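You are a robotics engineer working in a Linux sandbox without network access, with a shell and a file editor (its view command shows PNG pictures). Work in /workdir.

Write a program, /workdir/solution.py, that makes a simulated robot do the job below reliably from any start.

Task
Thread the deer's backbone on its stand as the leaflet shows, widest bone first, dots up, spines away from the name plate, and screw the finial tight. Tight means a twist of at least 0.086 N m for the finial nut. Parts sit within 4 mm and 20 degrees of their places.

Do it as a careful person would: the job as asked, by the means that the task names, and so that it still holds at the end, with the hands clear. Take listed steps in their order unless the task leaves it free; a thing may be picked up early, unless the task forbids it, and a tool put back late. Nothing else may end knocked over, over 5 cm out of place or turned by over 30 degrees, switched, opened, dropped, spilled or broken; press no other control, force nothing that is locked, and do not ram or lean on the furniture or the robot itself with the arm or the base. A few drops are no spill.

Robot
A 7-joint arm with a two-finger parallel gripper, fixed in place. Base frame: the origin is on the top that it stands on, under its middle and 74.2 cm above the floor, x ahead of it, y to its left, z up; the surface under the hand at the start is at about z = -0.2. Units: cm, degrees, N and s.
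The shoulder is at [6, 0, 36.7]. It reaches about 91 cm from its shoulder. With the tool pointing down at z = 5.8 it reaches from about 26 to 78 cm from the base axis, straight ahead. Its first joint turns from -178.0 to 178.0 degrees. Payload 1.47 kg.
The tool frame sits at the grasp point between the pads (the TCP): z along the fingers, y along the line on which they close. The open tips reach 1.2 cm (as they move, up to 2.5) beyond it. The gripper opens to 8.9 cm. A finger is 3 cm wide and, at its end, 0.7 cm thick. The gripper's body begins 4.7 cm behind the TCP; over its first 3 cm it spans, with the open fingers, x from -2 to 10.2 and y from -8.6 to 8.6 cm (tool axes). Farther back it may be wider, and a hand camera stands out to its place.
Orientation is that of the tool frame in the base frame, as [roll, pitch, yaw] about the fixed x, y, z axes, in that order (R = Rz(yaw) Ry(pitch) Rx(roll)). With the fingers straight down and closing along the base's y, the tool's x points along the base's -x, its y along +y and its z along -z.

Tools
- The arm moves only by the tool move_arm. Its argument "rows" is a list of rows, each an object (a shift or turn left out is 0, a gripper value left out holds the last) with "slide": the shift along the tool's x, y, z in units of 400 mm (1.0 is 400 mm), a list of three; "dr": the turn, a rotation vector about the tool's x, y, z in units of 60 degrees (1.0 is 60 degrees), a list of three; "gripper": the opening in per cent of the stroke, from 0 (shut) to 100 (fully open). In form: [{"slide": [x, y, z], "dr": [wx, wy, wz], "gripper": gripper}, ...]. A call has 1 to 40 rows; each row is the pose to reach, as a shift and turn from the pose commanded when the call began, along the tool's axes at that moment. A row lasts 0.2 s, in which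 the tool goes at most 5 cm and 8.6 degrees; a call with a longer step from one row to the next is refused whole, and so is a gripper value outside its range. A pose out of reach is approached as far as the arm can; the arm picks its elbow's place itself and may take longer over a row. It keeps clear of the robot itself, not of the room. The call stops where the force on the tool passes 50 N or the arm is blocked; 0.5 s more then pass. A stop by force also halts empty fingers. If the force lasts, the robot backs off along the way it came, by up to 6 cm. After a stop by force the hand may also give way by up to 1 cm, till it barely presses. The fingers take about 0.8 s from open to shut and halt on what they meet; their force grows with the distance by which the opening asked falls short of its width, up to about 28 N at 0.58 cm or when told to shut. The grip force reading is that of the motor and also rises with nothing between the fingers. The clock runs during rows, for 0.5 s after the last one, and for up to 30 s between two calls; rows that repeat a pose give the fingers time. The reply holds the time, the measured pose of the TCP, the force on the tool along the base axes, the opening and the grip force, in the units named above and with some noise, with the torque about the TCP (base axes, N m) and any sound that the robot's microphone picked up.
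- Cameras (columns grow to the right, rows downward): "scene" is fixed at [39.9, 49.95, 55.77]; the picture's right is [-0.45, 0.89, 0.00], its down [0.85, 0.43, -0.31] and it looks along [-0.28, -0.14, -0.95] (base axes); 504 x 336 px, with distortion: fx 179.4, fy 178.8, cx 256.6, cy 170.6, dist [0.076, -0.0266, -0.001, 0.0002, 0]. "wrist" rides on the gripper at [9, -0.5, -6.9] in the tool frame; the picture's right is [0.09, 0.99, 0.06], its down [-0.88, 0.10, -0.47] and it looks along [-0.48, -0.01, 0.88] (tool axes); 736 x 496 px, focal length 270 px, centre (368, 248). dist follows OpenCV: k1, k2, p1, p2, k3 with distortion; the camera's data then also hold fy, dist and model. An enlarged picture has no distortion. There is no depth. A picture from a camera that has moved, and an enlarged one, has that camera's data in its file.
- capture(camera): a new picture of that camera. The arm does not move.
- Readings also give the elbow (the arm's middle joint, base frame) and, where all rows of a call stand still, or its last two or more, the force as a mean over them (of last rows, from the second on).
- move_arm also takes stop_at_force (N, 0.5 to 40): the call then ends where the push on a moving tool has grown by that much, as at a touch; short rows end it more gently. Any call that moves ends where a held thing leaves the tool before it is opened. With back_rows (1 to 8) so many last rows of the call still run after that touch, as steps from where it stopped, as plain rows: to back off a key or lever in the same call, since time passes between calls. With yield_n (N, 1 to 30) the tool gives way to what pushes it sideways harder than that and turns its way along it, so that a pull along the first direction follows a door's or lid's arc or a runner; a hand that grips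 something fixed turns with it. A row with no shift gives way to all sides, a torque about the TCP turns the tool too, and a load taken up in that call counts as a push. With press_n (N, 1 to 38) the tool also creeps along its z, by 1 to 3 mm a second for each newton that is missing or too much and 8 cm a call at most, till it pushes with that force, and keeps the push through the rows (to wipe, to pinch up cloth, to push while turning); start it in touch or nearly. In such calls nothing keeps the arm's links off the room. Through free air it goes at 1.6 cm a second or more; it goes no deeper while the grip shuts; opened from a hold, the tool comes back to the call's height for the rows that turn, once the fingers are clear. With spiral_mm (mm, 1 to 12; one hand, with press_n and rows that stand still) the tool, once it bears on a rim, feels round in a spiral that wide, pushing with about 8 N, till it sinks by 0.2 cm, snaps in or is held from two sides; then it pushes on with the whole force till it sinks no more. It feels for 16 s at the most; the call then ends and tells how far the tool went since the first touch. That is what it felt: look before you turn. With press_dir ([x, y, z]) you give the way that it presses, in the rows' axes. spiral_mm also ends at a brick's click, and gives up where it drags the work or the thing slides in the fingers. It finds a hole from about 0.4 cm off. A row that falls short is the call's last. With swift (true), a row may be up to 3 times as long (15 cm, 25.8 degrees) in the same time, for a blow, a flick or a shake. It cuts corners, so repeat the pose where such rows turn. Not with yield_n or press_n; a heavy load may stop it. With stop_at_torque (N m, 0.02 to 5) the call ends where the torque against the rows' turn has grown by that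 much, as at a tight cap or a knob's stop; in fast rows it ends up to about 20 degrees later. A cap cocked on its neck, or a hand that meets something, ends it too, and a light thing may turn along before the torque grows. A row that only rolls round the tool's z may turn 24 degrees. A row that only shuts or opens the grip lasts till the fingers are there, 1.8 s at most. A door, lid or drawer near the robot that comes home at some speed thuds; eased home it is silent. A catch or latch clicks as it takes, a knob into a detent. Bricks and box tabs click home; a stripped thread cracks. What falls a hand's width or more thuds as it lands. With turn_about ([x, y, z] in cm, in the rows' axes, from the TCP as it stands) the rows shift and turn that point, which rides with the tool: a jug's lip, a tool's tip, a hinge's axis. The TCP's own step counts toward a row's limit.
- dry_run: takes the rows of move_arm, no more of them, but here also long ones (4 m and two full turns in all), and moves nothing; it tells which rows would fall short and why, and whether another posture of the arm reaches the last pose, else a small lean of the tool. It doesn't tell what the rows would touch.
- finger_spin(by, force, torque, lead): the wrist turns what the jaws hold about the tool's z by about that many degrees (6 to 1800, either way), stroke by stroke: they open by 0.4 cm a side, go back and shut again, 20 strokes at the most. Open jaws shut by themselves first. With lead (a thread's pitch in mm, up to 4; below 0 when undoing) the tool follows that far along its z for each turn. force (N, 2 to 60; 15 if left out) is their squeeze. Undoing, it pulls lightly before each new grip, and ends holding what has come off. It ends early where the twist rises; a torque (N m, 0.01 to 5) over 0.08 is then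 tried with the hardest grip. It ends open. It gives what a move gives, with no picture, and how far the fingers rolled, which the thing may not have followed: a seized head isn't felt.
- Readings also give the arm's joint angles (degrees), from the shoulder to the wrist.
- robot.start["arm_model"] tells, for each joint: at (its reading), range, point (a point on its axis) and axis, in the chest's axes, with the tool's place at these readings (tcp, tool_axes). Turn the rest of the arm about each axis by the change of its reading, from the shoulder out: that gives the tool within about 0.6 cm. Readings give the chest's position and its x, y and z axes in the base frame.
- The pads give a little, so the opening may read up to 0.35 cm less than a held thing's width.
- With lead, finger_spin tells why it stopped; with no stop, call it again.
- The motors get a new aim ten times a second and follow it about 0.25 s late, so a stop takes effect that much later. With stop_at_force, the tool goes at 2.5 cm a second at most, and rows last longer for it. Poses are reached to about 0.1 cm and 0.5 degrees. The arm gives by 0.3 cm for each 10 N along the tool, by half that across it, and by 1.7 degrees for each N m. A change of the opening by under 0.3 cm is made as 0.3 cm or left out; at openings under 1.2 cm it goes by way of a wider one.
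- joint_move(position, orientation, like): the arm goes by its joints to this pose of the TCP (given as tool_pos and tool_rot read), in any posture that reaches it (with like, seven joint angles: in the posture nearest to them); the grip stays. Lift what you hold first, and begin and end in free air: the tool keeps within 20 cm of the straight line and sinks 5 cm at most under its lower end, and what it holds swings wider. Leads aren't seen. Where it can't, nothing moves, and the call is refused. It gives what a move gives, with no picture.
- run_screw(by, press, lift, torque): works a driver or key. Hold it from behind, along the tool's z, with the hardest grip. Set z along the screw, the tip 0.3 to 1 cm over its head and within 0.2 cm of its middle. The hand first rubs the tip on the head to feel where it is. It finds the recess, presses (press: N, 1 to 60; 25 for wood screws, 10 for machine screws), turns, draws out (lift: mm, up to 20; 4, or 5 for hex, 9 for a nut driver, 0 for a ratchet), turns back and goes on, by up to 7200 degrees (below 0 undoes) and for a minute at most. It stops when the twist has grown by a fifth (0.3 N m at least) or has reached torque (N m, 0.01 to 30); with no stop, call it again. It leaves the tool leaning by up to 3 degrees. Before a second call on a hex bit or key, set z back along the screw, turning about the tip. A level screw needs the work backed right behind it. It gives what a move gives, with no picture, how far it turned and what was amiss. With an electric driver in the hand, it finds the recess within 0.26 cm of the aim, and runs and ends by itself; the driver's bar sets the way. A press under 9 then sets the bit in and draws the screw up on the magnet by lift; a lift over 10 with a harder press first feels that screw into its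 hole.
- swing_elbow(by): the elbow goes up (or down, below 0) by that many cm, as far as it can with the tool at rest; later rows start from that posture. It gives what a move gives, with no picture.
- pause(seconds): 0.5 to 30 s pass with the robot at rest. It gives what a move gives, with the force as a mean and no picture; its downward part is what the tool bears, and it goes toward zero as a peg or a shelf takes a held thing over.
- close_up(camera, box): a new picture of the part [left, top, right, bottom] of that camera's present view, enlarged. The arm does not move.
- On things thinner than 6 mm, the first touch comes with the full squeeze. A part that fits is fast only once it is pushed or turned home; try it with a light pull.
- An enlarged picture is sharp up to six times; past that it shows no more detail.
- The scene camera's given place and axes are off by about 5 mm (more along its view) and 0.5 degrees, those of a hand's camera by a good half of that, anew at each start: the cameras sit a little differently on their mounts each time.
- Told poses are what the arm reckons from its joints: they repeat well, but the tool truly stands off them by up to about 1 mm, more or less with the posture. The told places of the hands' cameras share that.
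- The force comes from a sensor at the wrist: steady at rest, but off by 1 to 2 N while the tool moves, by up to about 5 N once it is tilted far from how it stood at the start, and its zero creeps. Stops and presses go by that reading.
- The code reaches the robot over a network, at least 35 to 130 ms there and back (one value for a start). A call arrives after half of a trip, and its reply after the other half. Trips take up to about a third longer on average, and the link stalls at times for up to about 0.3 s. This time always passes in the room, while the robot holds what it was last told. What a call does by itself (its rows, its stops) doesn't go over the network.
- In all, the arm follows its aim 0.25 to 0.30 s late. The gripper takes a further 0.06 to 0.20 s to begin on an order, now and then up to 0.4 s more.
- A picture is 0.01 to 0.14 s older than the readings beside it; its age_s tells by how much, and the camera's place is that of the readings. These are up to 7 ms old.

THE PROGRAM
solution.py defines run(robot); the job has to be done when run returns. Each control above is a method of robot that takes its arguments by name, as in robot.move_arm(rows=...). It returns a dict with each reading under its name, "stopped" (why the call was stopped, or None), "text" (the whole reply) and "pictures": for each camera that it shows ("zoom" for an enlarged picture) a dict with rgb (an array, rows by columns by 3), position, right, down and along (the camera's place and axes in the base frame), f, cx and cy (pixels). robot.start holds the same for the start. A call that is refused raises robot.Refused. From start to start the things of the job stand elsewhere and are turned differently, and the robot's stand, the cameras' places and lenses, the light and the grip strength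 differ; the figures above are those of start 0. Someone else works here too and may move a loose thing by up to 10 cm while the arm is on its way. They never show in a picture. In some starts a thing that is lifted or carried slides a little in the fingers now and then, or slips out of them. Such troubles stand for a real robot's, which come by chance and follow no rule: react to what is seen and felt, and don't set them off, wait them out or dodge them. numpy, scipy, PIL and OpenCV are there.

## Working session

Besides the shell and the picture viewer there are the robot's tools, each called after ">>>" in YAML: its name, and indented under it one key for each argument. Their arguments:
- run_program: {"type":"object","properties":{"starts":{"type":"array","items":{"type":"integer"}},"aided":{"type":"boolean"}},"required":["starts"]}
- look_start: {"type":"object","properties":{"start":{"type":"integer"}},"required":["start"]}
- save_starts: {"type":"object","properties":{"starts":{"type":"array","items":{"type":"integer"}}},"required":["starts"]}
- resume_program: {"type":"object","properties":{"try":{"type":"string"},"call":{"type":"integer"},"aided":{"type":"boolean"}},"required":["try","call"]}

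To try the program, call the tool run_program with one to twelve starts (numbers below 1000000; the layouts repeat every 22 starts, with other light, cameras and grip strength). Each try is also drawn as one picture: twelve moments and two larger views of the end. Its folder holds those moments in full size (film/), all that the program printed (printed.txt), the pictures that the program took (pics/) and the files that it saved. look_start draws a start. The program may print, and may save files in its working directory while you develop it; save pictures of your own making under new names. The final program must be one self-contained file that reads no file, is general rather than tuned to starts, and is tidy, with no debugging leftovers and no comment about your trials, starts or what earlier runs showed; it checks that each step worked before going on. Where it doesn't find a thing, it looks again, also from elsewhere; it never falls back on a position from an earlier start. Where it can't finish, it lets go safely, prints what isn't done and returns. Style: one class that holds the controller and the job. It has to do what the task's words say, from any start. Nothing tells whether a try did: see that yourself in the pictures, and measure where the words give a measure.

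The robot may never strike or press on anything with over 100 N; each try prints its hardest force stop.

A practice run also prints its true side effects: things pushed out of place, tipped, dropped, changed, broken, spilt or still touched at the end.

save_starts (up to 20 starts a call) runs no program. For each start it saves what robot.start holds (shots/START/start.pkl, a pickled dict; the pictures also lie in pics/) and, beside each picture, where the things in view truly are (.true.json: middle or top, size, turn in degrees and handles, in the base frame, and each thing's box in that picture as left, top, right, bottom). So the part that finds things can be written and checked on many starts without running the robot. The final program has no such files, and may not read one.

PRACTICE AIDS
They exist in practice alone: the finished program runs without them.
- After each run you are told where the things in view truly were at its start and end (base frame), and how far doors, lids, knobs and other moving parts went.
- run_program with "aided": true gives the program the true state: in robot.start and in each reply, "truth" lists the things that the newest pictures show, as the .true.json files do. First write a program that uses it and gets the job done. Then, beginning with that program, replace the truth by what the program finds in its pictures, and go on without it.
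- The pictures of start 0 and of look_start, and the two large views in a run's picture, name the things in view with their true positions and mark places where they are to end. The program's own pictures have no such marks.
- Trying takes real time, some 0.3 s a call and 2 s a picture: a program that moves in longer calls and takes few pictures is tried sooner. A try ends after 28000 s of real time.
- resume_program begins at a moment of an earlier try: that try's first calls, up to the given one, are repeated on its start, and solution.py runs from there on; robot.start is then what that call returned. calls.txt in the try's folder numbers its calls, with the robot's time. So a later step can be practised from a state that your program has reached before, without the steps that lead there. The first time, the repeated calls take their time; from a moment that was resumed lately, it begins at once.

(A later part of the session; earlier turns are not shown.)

>>> run_program:
  starts: [178,189,190,191,192,193,194,195,196,197,198,199]

```text
start 178: the program ran to its end; ended at 847 s after 533 calls; force stops 0; side effects: none; picture: runs/045_start178/film.png
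truly, at the start (base frame, cm): red-dotted vertebra middle [70.0, -20.0, 0.9], turned -75.0 degrees; felt disc middle [35.3, -42.7, 1.9], turned 171.0 degrees; orange-dotted vertebra middle [33.5, -25.1, 0.9], turned 58.0 degrees; felt disc middle [30.2, -41.9, 1.9], turned 171.0 degrees; yellow-dotted vertebra middle [83.7, -3.1, 0.9], turned -173.0 degrees; felt disc middle [25.1, -41.1, 1.9], turned 171.0 degrees; green-dotted vertebra middle [51.7, -11.9, 0.9], turned -90.0 degrees; felt disc middle [20.0, -40.2, 1.9], turned 171.0 degrees; blue-dotted vertebra middle [85.6, -20.8, 0.9], turned -165.0 degrees; felt disc middle [14.9, -39.4, 1.9], turned 171.0 degrees; purple-dotted vertebra middle [32.3, -11.2, 0.9], turned -109.0 degrees; finial nut middle [17.3, -24.1, 1.0], turned 97.0 degrees; backbone stand middle [51.1, -24.3, 8.9], turned -144.0 degrees
truly, at the end (base frame, cm): red-dotted vertebra middle [51.8, -25.5, 3.9], turned -145.0 degrees; orange-dotted vertebra middle [51.8, -25.4, 6.2], turned -145.0 degrees; yellow-dotted vertebra middle [51.8, -25.3, 8.6], turned -144.0 degrees; green-dotted vertebra middle [51.8, -25.3, 11.0], turned -145.0 degrees; blue-dotted vertebra middle [51.7, -25.2, 13.4], turned -145.0 degrees; purple-dotted vertebra middle [51.7, -25.2, 15.8], turned -145.0 degrees; finial nut middle [51.0, -24.3, 17.8], turned -12.0 degrees; backbone stand middle [51.0, -24.3, 8.9], turned -145.0 degrees; backbone leaflet middle [65.9, -52.7, 14.2], turned -172.0 degrees; disc board middle [25.1, -41.1, 1.2], turned 171.0 degrees
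The backbone is threaded and the finial is tight.

start 189: the program ran to its end; ended at 726 s after 436 calls; force stops 0; side effects: none; picture: runs/045_start189/film.png
truly, at the start (base frame, cm): red-dotted vertebra middle [23.9, 19.8, 0.1], turned -166.0 degrees; felt disc middle [70.6, -14.7, 1.1], turned -67.0 degrees; orange-dotted vertebra middle [59.0, -43.6, 0.1], turned -160.0 degrees; felt disc middle [72.5, -19.2, 1.1], turned -67.0 degrees; yellow-dotted vertebra middle [19.6, 1.2, 0.1], turned -14.0 degrees; felt disc middle [74.4, -23.8, 1.1], turned -67.0 degrees; green-dotted vertebra middle [35.9, -17.4, 0.1], turned 50.0 degrees; felt disc middle [76.3, -28.3, 1.1], turned -67.0 degrees; blue-dotted vertebra middle [55.5, -23.5, 0.1], turned 63.0 degrees; felt disc middle [78.2, -32.8, 1.1], turned -67.0 degrees; purple-dotted vertebra middle [36.0, -1.8, 0.1], turned 113.0 degrees; finial nut middle [63.0, -14.1, 0.3], turned -99.0 degrees; backbone leaflet middle [60.1, 18.5, 12.7], turned -40.0 degrees; backbone stand middle [47.3, -10.2, 7.7], turned -34.0 degrees
truly, at the end (base frame, cm): red-dotted vertebra middle [48.1, -9.1, 3.0], turned -34.0 degrees; orange-dotted vertebra middle [48.0, -9.1, 5.2], turned -34.0 degrees; yellow-dotted vertebra middle [48.0, -9.1, 7.5], turned -34.0 degrees; green-dotted vertebra middle [48.0, -9.2, 9.8], turned -34.0 degrees; blue-dotted vertebra middle [47.9, -9.2, 12.0], turned -34.0 degrees; purple-dotted vertebra middle [47.9, -9.3, 14.3], turned -36.0 degrees; finial nut middle [47.3, -10.2, 16.2], turned -155.0 degrees; backbone stand middle [47.3, -10.2, 7.7], turned -34.0 degrees; backbone leaflet middle [60.1, 18.5, 12.7], turned -40.0 degrees; disc board middle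 [74.4, -23.8, 0.5], turned -67.0 degrees
The backbone is threaded and the finial is tight.

start 190: the program ran to its end; ended at 742 s after 509 calls; force stops 0; side effects: none; picture: runs/045_start190/film.png
truly, at the start (base frame, cm): red-dotted vertebra middle [73.4, 18.0, 0.5], turned 64.0 degrees; felt disc middle [36.9, -15.8, 1.4], turned -139.0 degrees; orange-dotted vertebra middle [16.9, -19.7, 0.5], turned -55.0 degrees; felt disc middle [33.3, -18.9, 1.4], turned -139.0 degrees; yellow-dotted vertebra middle [35.5, 14.5, 0.5], turned 89.0 degrees; felt disc middle [29.7, -22.1, 1.4], turned -139.0 degrees; green-dotted vertebra middle [60.6, 36.2, 0.5], turned 16.0 degrees; felt disc middle [26.0, -25.3, 1.4], turned -139.0 degrees; blue-dotted vertebra middle [49.1, 20.8, 0.5], turned -138.0 degrees; felt disc middle [22.4, -28.5, 1.4], turned -139.0 degrees; purple-dotted vertebra middle [61.1, 10.4, 0.5], turned 111.0 degrees; finial nut middle [37.3, -4.8, 0.6], turned 47.0 degrees; backbone leaflet middle [57.5, -19.3, 12.3], turned -147.0 degrees; backbone stand middle [43.6, 3.1, 8.0], turned -143.0 degrees; disc board middle [29.7, -22.1, 0.8], turned -139.0 degrees
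truly, at the end (base frame, cm): red-dotted vertebra middle [44.4, 2.0, 3.3], turned -143.0 degrees; orange-dotted vertebra middle [44.4, 2.0, 5.5], turned -143.0 degrees; yellow-dotted vertebra middle [44.3, 2.1, 7.7], turned -143.0 degrees; felt disc middle [43.6, 3.1, 11.1], turned -57.0 degrees; green-dotted vertebra middle [44.3, 2.1, 10.0], turned -142.0 degrees; blue-dotted vertebra middle [44.3, 2.2, 12.2], turned -143.0 degrees; purple-dotted vertebra middle [44.3, 2.2, 14.4], turned -143.0 degrees; finial nut middle [43.6, 3.1, 16.3], turned -51.0 degrees; backbone leaflet middle [57.5, -19.3, 12.3], turned -147.0 degrees; backbone stand middle [43.6, 3.1, 8.0], turned -143.0 degrees; disc board middle [29.6, -22.1, 0.8], turned -139.0 degrees
The backbone is threaded and the finial is tight.

start 191: the program ran to its end; ended at 885 s after 524 calls; force stops 0; side effects: none; picture: runs/045_start191/film.png
truly, at the start (base frame, cm): red-dotted vertebra middle [45.4, 1.5, 0.0], turned 58.0 degrees; felt disc middle [56.9, -16.5, 1.0], turned -35.0 degrees; orange-dotted vertebra middle [27.9, 1.4, 0.0], turned 98.0 degrees; felt disc middle [61.1, -19.4, 1.0], turned -35.0 degrees; yellow-dotted vertebra middle [38.7, -39.2, 0.0], turned 98.0 degrees; felt disc middle [65.3, -22.4, 1.0], turned -35.0 degrees; green-dotted vertebra middle [34.7, 14.1, 0.0], turned 141.0 degrees; felt disc middle [69.5, -25.3, 1.0], turned -35.0 degrees; blue-dotted vertebra middle [60.5, -30.3, 0.0], turned -88.0 degrees; felt disc middle [73.8, -28.3, 1.0], turned -35.0 degrees; purple-dotted vertebra middle [32.8, -25.5, 0.0], turned -6.0 degrees; finial nut middle [39.1, -7.5, 0.2], turned -170.0 degrees; backbone stand middle [43.8, -16.4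, 8.0], turned -46.0 degrees; backbone leaflet middle [74.4, -4.8, 12.4], turned -53.0 degrees; disc board middle [65.3, -22.4, 0.4], turned -35.0 degrees
truly, at the end (base frame, cm): red-dotted vertebra middle [44.8, -15.4, 3.0], turned -46.0 degrees; orange-dotted vertebra middle [44.8, -15.4, 5.3], turned -46.0 degrees; yellow-dotted vertebra middle [44.7, -15.5, 7.7], turned -46.0 degrees; felt disc middle [43.8, -16.5, 8.9], turned -110.0 degrees; green-dotted vertebra middle [44.7, -15.6, 10.1], turned -46.0 degrees; blue-dotted vertebra middle [44.6, -15.6, 12.4], turned -46.0 degrees; purple-dotted vertebra middle [44.6, -15.7, 14.8], turned -46.0 degrees; finial nut middle [43.8, -16.4, 16.8], turned -107.0 degrees; backbone stand middle [43.8, -16.4, 8.0], turned -46.0 degrees; backbone leaflet middle [74.4, -4.8, 12.4], turned -53.0 degrees; disc board middle [65.3, -22.4, 0.4], turned -35.0 degrees
The backbone is threaded and the finial is tight.

start 192: the program ran to its end; ended at 766 s after 457 calls; force stops 0; side effects: none; picture: runs/045_start192/film.png
truly, at the start (base frame, cm): red-dotted vertebra middle [73.0, -21.0, 0.7], turned -112.0 degrees; felt disc middle [38.7, -37.9, 1.7], turned -168.0 degrees; orange-dotted vertebra middle [27.3, -28.5, 0.7], turned 89.0 degrees; felt disc middle [33.7, -39.0, 1.7], turned -168.0 degrees; yellow-dotted vertebra middle [79.6, -8.6, 0.7], turned -156.0 degrees; felt disc middle [28.8, -40.0, 1.7], turned -168.0 degrees; green-dotted vertebra middle [40.0, -12.0, 0.7], turned -105.0 degrees; felt disc middle [23.8, -41.1, 1.7], turned -168.0 degrees; blue-dotted vertebra middle [81.7, -29.2, 0.7], turned -63.0 degrees; felt disc middle [18.9, -42.1, 1.7], turned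 -168.0 degrees; purple-dotted vertebra middle [63.1, -14.6, 0.7], turned 24.0 degrees; finial nut middle [50.2, -36.3, 0.9], turned 73.0 degrees; disc board middle [28.8, -40.0, 1.1], turned -168.0 degrees; backbone stand middle [55.1, -26.3, 8.6], turned -169.0 degrees
truly, at the end (base frame, cm): red-dotted vertebra middle [55.3, -27.7, 3.7], turned -170.0 degrees; orange-dotted vertebra middle [55.3, -27.6, 6.0], turned -169.0 degrees; yellow-dotted vertebra middle [55.3, -27.6, 8.3], turned -169.0 degrees; green-dotted vertebra middle [55.3, -27.5, 10.6], turned -168.0 degrees; blue-dotted vertebra middle [55.3, -27.4, 13.0], turned -168.0 degrees; purple-dotted vertebra middle [55.3, -27.4, 15.3], turned -169.0 degrees; finial nut middle [55.1, -26.3, 17.3], turned 166.0 degrees; backbone stand middle [55.1, -26.3, 8.6], turned -169.0 degrees; backbone leaflet middle [63.0, -54.4, 13.3], turned -179.0 degrees; disc board middle [28.8, -40.0, 1.1], turned -168.0 degrees
The backbone is threaded and the finial is tight.

start 193: the program ran to its end; ended at 1044 s after 739 calls; force stops 0; side effects: none; picture: runs/045_start193/film.png
truly, at the start (base frame, cm): red-dotted vertebra middle [43.7, 49.0, 0.7], turned 0.0 degrees; felt disc middle [46.5, 12.0, 1.6], turned -104.0 degrees; orange-dotted vertebra middle [24.1, -8.3, 0.7], turned 43.0 degrees; felt disc middle [45.3, 7.3, 1.6], turned -104.0 degrees; yellow-dotted vertebra middle [20.0, 27.5, 0.7], turned -100.0 degrees; felt disc middle [44.1, 2.5, 1.6], turned -104.0 degrees; green-dotted vertebra middle [25.9, 46.4, 0.7], turned -88.0 degrees; felt disc middle [42.9, -2.2, 1.6], turned -104.0 degrees; blue-dotted vertebra middle [35.3, 59.8, 0.7], turned -150.0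 degrees; felt disc middle [41.6, -6.9, 1.6], turned -104.0 degrees; purple-dotted vertebra middle [43.9, 61.0, 0.7], turned 103.0 degrees; finial nut middle [46.1, 18.5, 0.8], turned 170.0 degrees; disc board middle [44.1, 2.5, 1.0], turned -104.0 degrees; backbone leaflet middle [63.2, 30.6, 12.6], turned -94.0 degrees; backbone stand middle [34.0, 28.9, 8.3], turned -89.0 degrees
truly, at the end (base frame, cm): red-dotted vertebra middle [35.3, 28.9, 3.5], turned -89.0 degrees; orange-dotted vertebra middle [35.3, 28.8, 5.8], turned -91.0 degrees; yellow-dotted vertebra middle [35.2, 28.9, 8.0], turned -89.0 degrees; felt disc middle [33.9, 28.8, 9.2], turned 14.0 degrees; green-dotted vertebra middle [35.2, 28.9, 10.3], turned -88.0 degrees; felt disc middle [34.0, 28.8, 11.4], turned -25.0 degrees; blue-dotted vertebra middle [35.1, 28.9, 12.5], turned -88.0 degrees; purple-dotted vertebra middle [35.1, 28.8, 14.8], turned -89.0 degrees; finial nut middle [34.0, 28.8, 16.7], turned 100.0 degrees; backbone stand middle [34.0, 28.8, 8.3], turned -90.0 degrees; backbone leaflet middle [63.2, 30.6, 12.6], turned -94.0 degrees; disc board middle [44.1, 2.5, 1.0], turned -104.0 degrees
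The backbone is threaded and the finial is tight.

start 194: the program ran to its end; ended at 748 s after 441 calls; force stops 0; side effects: none; picture: runs/045_start194/film.png
truly, at the start (base frame, cm): red-dotted vertebra middle [37.5, -35.0, 0.5], turned -163.0 degrees; felt disc middle [61.3, -13.4, 1.4], turned -69.0 degrees; orange-dotted vertebra middle [39.4, 13.0, 0.5], turned 175.0 degrees; felt disc middle [63.0, -18.0, 1.4], turned -69.0 degrees; yellow-dotted vertebra middle [35.3, -17.5, 0.5], turned 35.0 degrees; felt disc middle [64.8, -22.6, 1.4], turned -69.0 degrees; green-dotted vertebra middle [52.5, -0.4, 0.5], turned -49.0 degrees; felt disc middle [66.6, -27.2, 1.4], turned -69.0 degrees; blue-dotted vertebra middle [22.7, 7.1, 0.5], turned 162.0 degrees; felt disc middle [68.4, -31.8, 1.4], turned -69.0 degrees; purple-dotted vertebra middle [25.1, -13.9, 0.5], turned -83.0 degrees; finial nut middle [58.9, -47.7, 0.6], turned -29.0 degrees; backbone stand middle [44.7, -10.3, 8.1], turned -37.0 degrees; disc board middle [64.8, -22.6, 0.8], turned -69.0 degrees; backbone leaflet middle [63.0, 12.9, 12.2], turned -47.0 degrees
truly, at the end (base frame, cm): red-dotted vertebra middle [45.6, -9.3, 3.3], turned -39.0 degrees; orange-dotted vertebra middle [45.5, -9.3, 5.6], turned -36.0 degrees; yellow-dotted vertebra middle [45.5, -9.3, 7.9], turned -37.0 degrees; green-dotted vertebra middle [45.5, -9.4, 10.2], turned -37.0 degrees; felt disc middle [44.7, -10.4, 11.3], turned -122.0 degrees; blue-dotted vertebra middle [45.4, -9.4, 12.4], turned -37.0 degrees; purple-dotted vertebra middle [45.4, -9.5, 14.7], turned -37.0 degrees; finial nut middle [44.7, -10.3, 16.7], turned -85.0 degrees; backbone stand middle [44.7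, -10.3, 8.1], turned -37.0 degrees; backbone leaflet middle [63.0, 12.9, 12.2], turned -47.0 degrees; disc board middle [64.8, -22.6, 0.8], turned -69.0 degrees
The backbone is threaded and the finial is tight.

start 195: the program ran to its end; ended at 748 s after 466 calls; force stops 0; side effects: none; picture: runs/045_start195/film.png
truly, at the start (base frame, cm): red-dotted vertebra middle [36.4, -14.9, 0.1], turned -173.0 degrees; felt disc middle [66.2, -11.6, 1.1], turned -48.0 degrees; orange-dotted vertebra middle [19.8, 11.9, 0.1], turned 133.0 degrees; felt disc middle [69.5, -15.3, 1.1], turned -48.0 degrees; yellow-dotted vertebra middle [55.6, -19.2, 0.1], turned -14.0 degrees; felt disc middle [72.7, -19.0, 1.1], turned -48.0 degrees; green-dotted vertebra middle [25.3, 26.1, 0.1], turned 3.0 degrees; felt disc middle [76.0, -22.6, 1.1], turned -48.0 degrees; blue-dotted vertebra middle [39.0, 8.3, 0.1], turned -161.0 degrees; felt disc middle [79.3, -26.3, 1.1], turned -48.0 degrees; purple-dotted vertebra middle [32.0, -7.7, 0.1], turned 12.0 degrees; finial nut middle [56.0, -0.5, 0.2], turned 5.0 degrees; backbone leaflet middle [59.3, 19.3, 11.9], turned -39.0 degrees; backbone stand middle [45.1, -3.2, 7.7], turned -41.0 degrees
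truly, at the end (base frame, cm): red-dotted vertebra middle [46.0, -2.2, 2.9], turned -41.0 degrees; orange-dotted vertebra middle [46.0, -2.2, 5.2], turned -41.0 degrees; yellow-dotted vertebra middle [45.9, -2.2, 7.5], turned -41.0 degrees; green-dotted vertebra middle [45.9, -2.3, 9.8], turned -41.0 degrees; blue-dotted vertebra middle [45.8, -2.3, 12.0], turned -41.0 degrees; purple-dotted vertebra middle [45.8, -2.4, 14.3], turned -41.0 degrees; finial nut middle [45.1, -3.2, 16.2], turned -8.0 degrees; backbone stand middle [45.1, -3.2, 7.7], turned -41.0 degrees; backbone leaflet middle [59.3, 19.3, 11.9], turned -39.0 degrees; disc board middle [72.7, -19.0, 0.4], turned -48.0 degrees
The backbone is threaded and the finial is tight.

start 196: the program ran to its end; ended at 816 s after 486 calls; force stops 0; side effects: none; picture: runs/045_start196/film.png
truly, at the start (base frame, cm): red-dotted vertebra middle [70.6, 34.8, 0.5], turned 45.0 degrees; felt disc middle [35.4, -7.0, 1.5], turned -141.0 degrees; orange-dotted vertebra middle [31.8, 0.3, 0.5], turned -86.0 degrees; felt disc middle [31.4, -10.3, 1.5], turned -141.0 degrees; yellow-dotted vertebra middle [55.9, 29.3, 0.5], turned -138.0 degrees; felt disc middle [27.4, -13.6, 1.5], turned -141.0 degrees; green-dotted vertebra middle [26.6, 12.6, 0.5], turned 23.0 degrees; felt disc middle [23.4, -16.8, 1.5], turned -141.0 degrees; blue-dotted vertebra middle [39.4, 33.9, 0.5], turned -138.0 degrees; felt disc middle [19.4, -20.1, 1.5], turned -141.0 degrees; purple-dotted vertebra middle [44.8, -0.3, 0.5], turned -75.0 degrees; finial nut middle [26.1, -22.6, 0.7], turned 165.0 degrees; backbone stand middle [40.6, 11.3, 8.5], turned -83.0 degrees; backbone leaflet middle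 [66.8, -3.9, 13.6], turned -146.0 degrees
truly, at the end (base frame, cm): red-dotted vertebra middle [42.0, 11.6, 3.5], turned -79.0 degrees; orange-dotted vertebra middle [42.0, 11.4, 5.9], turned -83.0 degrees; yellow-dotted vertebra middle [41.9, 11.4, 8.3], turned -84.0 degrees; green-dotted vertebra middle [41.8, 11.4, 10.7], turned -84.0 degrees; felt disc middle [40.5, 11.2, 11.9], turned -29.0 degrees; blue-dotted vertebra middle [41.8, 11.4, 13.0], turned -84.0 degrees; purple-dotted vertebra middle [41.7, 11.4, 15.4], turned -83.0 degrees; finial nut middle [40.6, 11.3, 17.5], turned -63.0 degrees; backbone stand middle [40.6, 11.3, 8.5], turned -84.0 degrees; backbone leaflet middle [66.8, -3.9, 13.6], turned -146.0 degrees; disc board middle [27.4, -13.6, 0.9], turned -141.0 degrees
The backbone is threaded and the finial is tight.

start 197: the program ran to its end; ended at 782 s after 489 calls; force stops 0; side effects: none; picture: runs/045_start197/film.png
truly, at the start (base frame, cm): red-dotted vertebra middle [61.3, -31.9, 0.5], turned 53.0 degrees; felt disc middle [62.7, -11.8, 1.5], turned -47.0 degrees; orange-dotted vertebra middle [27.6, 12.4, 0.5], turned -174.0 degrees; felt disc middle [66.2, -15.5, 1.5], turned -47.0 degrees; yellow-dotted vertebra middle [21.4, 21.2, 0.5], turned -119.0 degrees; felt disc middle [69.6, -19.2, 1.5], turned -47.0 degrees; green-dotted vertebra middle [33.2, 7.9, 0.5], turned 77.0 degrees; felt disc middle [73.1, -22.9, 1.5], turned -47.0 degrees; blue-dotted vertebra middle [30.3, -15.8, 0.5], turned 39.0 degrees; felt disc middle [76.6, -26.6, 1.5], turned -47.0 degrees; purple-dotted vertebra middle [24.4, -10.9, 0.5], turned -89.0 degrees; finial nut middle [52.1, -17.2, 0.7], turned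 102.0 degrees; backbone stand middle [41.0, -6.3, 8.4], turned -76.0 degrees
truly, at the end (base frame, cm): red-dotted vertebra middle [42.4, -6.0, 3.4], turned -77.0 degrees; orange-dotted vertebra middle [42.3, -6.0, 5.8], turned -76.0 degrees; yellow-dotted vertebra middle [42.2, -6.0, 8.1], turned -76.0 degrees; felt disc middle [40.9, -6.4, 9.3], turned -177.0 degrees; green-dotted vertebra middle [42.2, -6.0, 10.4], turned -76.0 degrees; blue-dotted vertebra middle [42.1, -6.0, 12.8], turned -76.0 degrees; purple-dotted vertebra middle [42.0, -6.1, 15.1], turned -77.0 degrees; finial nut middle [41.0, -6.3, 17.1], turned -18.0 degrees; backbone stand middle [41.0, -6.3, 8.4], turned -76.0 degrees; backbone leaflet middle [63.1, 10.7, 13.3], turned -44.0 degrees; disc board middle [69.6, -19.2, 0.9], turned -47.0 degrees
The backbone is threaded and the finial is tight.

start 198: the program ran to its end; ended at 839 s after 478 calls; force stops 0; side effects: none; picture: runs/045_start198/film.png
truly, at the start (base frame, cm): red-dotted vertebra middle [44.9, 51.7, 0.7], turned 103.0 degrees; felt disc middle [41.6, 18.4, 1.7], turned -94.0 degrees; orange-dotted vertebra middle [17.4, 18.4, 0.7], turned -139.0 degrees; felt disc middle [41.3, 13.3, 1.7], turned -94.0 degrees; yellow-dotted vertebra middle [28.0, 25.6, 0.7], turned -70.0 degrees; felt disc middle [40.9, 8.3, 1.7], turned -94.0 degrees; green-dotted vertebra middle [28.7, 67.4, 0.7], turned 40.0 degrees; felt disc middle [40.6, 3.2, 1.7], turned -94.0 degrees; blue-dotted vertebra middle [45.5, 69.1, 0.7], turned -92.0 degrees; felt disc middle [40.3, -1.8, 1.7], turned -94.0 degrees; purple-dotted vertebra middle [23.1, 40.0, 0.7], turned 37.0 degrees; finial nut middle [34.3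, 50.9, 0.8], turned -45.0 degrees; disc board middle [40.9, 8.3, 1.0], turned -94.0 degrees; backbone leaflet middle [62.2, 31.4, 13.3], turned -102.0 degrees; backbone stand middle [34.9, 35.7, 8.5], turned -103.0 degrees
truly, at the end (base frame, cm): red-dotted vertebra middle [36.4, 35.4, 3.6], turned -104.0 degrees; felt disc middle [34.8, 35.8, 4.8], turned -56.0 degrees; orange-dotted vertebra middle [36.3, 35.4, 5.9], turned -104.0 degrees; yellow-dotted vertebra middle [36.2, 35.4, 8.3], turned -103.0 degrees; green-dotted vertebra middle [36.1, 35.4, 10.6], turned -104.0 degrees; blue-dotted vertebra middle [36.1, 35.5, 12.9], turned -104.0 degrees; purple-dotted vertebra middle [36.0, 35.5, 15.3], turned -103.0 degrees; finial nut middle [35.0, 35.7, 17.3], turned -49.0 degrees; backbone stand middle [35.0, 35.7, 8.5], turned -103.0 degrees; backbone leaflet middle [62.2, 31.4, 13.3], turned -102.0 degrees; disc board middle [40.9, 8.3, 1.0], turned -94.0 degrees
The backbone is threaded and the finial is tight.

start 199: the program ran to its end; ended at 848 s after 480 calls; force stops 0; side effects: none; picture: runs/045_start199/film.png
truly, at the start (base frame, cm): red-dotted vertebra middle [51.3, -34.2, 0.1], turned 99.0 degrees; felt disc middle [56.2, -17.1, 1.1], turned -34.0 degrees; orange-dotted vertebra middle [56.0, -9.0, 0.1], turned 153.0 degrees; felt disc middle [60.4, -19.9, 1.1], turned -34.0 degrees; yellow-dotted vertebra middle [21.2, 20.0, 0.1], turned -60.0 degrees; felt disc middle [64.5, -22.8, 1.1], turned -34.0 degrees; green-dotted vertebra middle [36.2, -3.8, 0.1], turned 31.0 degrees; felt disc middle [68.7, -25.6, 1.1], turned -34.0 degrees; blue-dotted vertebra middle [18.0, -7.8, 0.1], turned 85.0 degrees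; felt disc middle [72.8, -28.4, 1.1], turned -34.0 degrees; purple-dotted vertebra middle [38.5, -23.7, 0.1], turned 118.0 degrees; finial nut middle [70.1, -41.9, 0.3], turned 134.0 degrees; backbone stand middle [45.4, -13.0, 7.9], turned -45.0 degrees; disc board middle [64.5, -22.8, 0.4], turned -34.0 degrees
truly, at the end (base frame, cm): red-dotted vertebra middle [46.4, -12.0, 3.0], turned -45.0 degrees; orange-dotted vertebra middle [46.3, -12.0, 5.3], turned -44.0 degrees; yellow-dotted vertebra middle [46.3, -12.1, 7.6], turned -45.0 degrees; felt disc middle [45.4, -13.1, 8.8], turned -100.0 degrees; green-dotted vertebra middle [46.3, -12.1, 9.9], turned -45.0 degrees; blue-dotted vertebra middle [46.3, -12.2, 12.3], turned -45.0 degrees; felt disc middle [45.4, -13.1, 13.4], turned -123.0 degrees; purple-dotted vertebra middle [46.2, -12.2, 14.6], turned -45.0 degrees; finial nut middle [45.4, -13.0, 16.5], turned 81.0 degrees; backbone stand middle [45.4, -13.0, 7.9], turned -45.0 degrees; backbone leaflet middle [64.2, 10.6, 12.2], turned -53.0 degrees; disc board middle [64.5, -22.8, 0.4], turned -34.0 degrees
The backbone is threaded and the finial is tight.
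```

```bash
cd /workdir && cmp core.py solution.py && echo same && wc -l solution.py && ls -d runs/045_* && for d in runs/045_*; do echo "== $d: $(wc -l < $d/calls.txt) calls"; cat $d/printed.txt | head -20; done; ls runs/045_start193 | head; ls runs/045_start193/pics | wc -l
```

```text
same
1537 solution.py
runs/045_start178
runs/045_start189
runs/045_start190
runs/045_start191
runs/045_start192
runs/045_start193
runs/045_start194
runs/045_start195
runs/045_start196
runs/045_start197
runs/045_start198
runs/045_start199
== runs/045_start178: 533 calls
The backbone is threaded and the finial is tight.
== runs/045_start189: 435 calls
The backbone is threaded and the finial is tight.
== runs/045_start190: 509 calls
The backbone is threaded and the finial is tight.
== runs/045_start191: 523 calls
The backbone is threaded and the finial is tight.
== runs/045_start192: 457 calls
The backbone is threaded and the finial is tight.
== runs/045_start193: 739 calls
The backbone is threaded and the finial is tight.
== runs/045_start194: 441 calls
The backbone is threaded and the finial is tight.
== runs/045_start195: 466 calls
The backbone is threaded and the finial is tight.
== runs/045_start196: 485 calls
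The backbone is threaded and the finial is tight.
== runs/045_start197: 489 calls
The backbone is threaded and the finial is tight.
== runs/045_start198: 477 calls
The backbone is threaded and the finial is tight.
== runs/045_start199: 480 calls
The backbone is threaded and the finial is tight.
calls.txt
film
film.png
pics
printed.txt
solution.py
598
```

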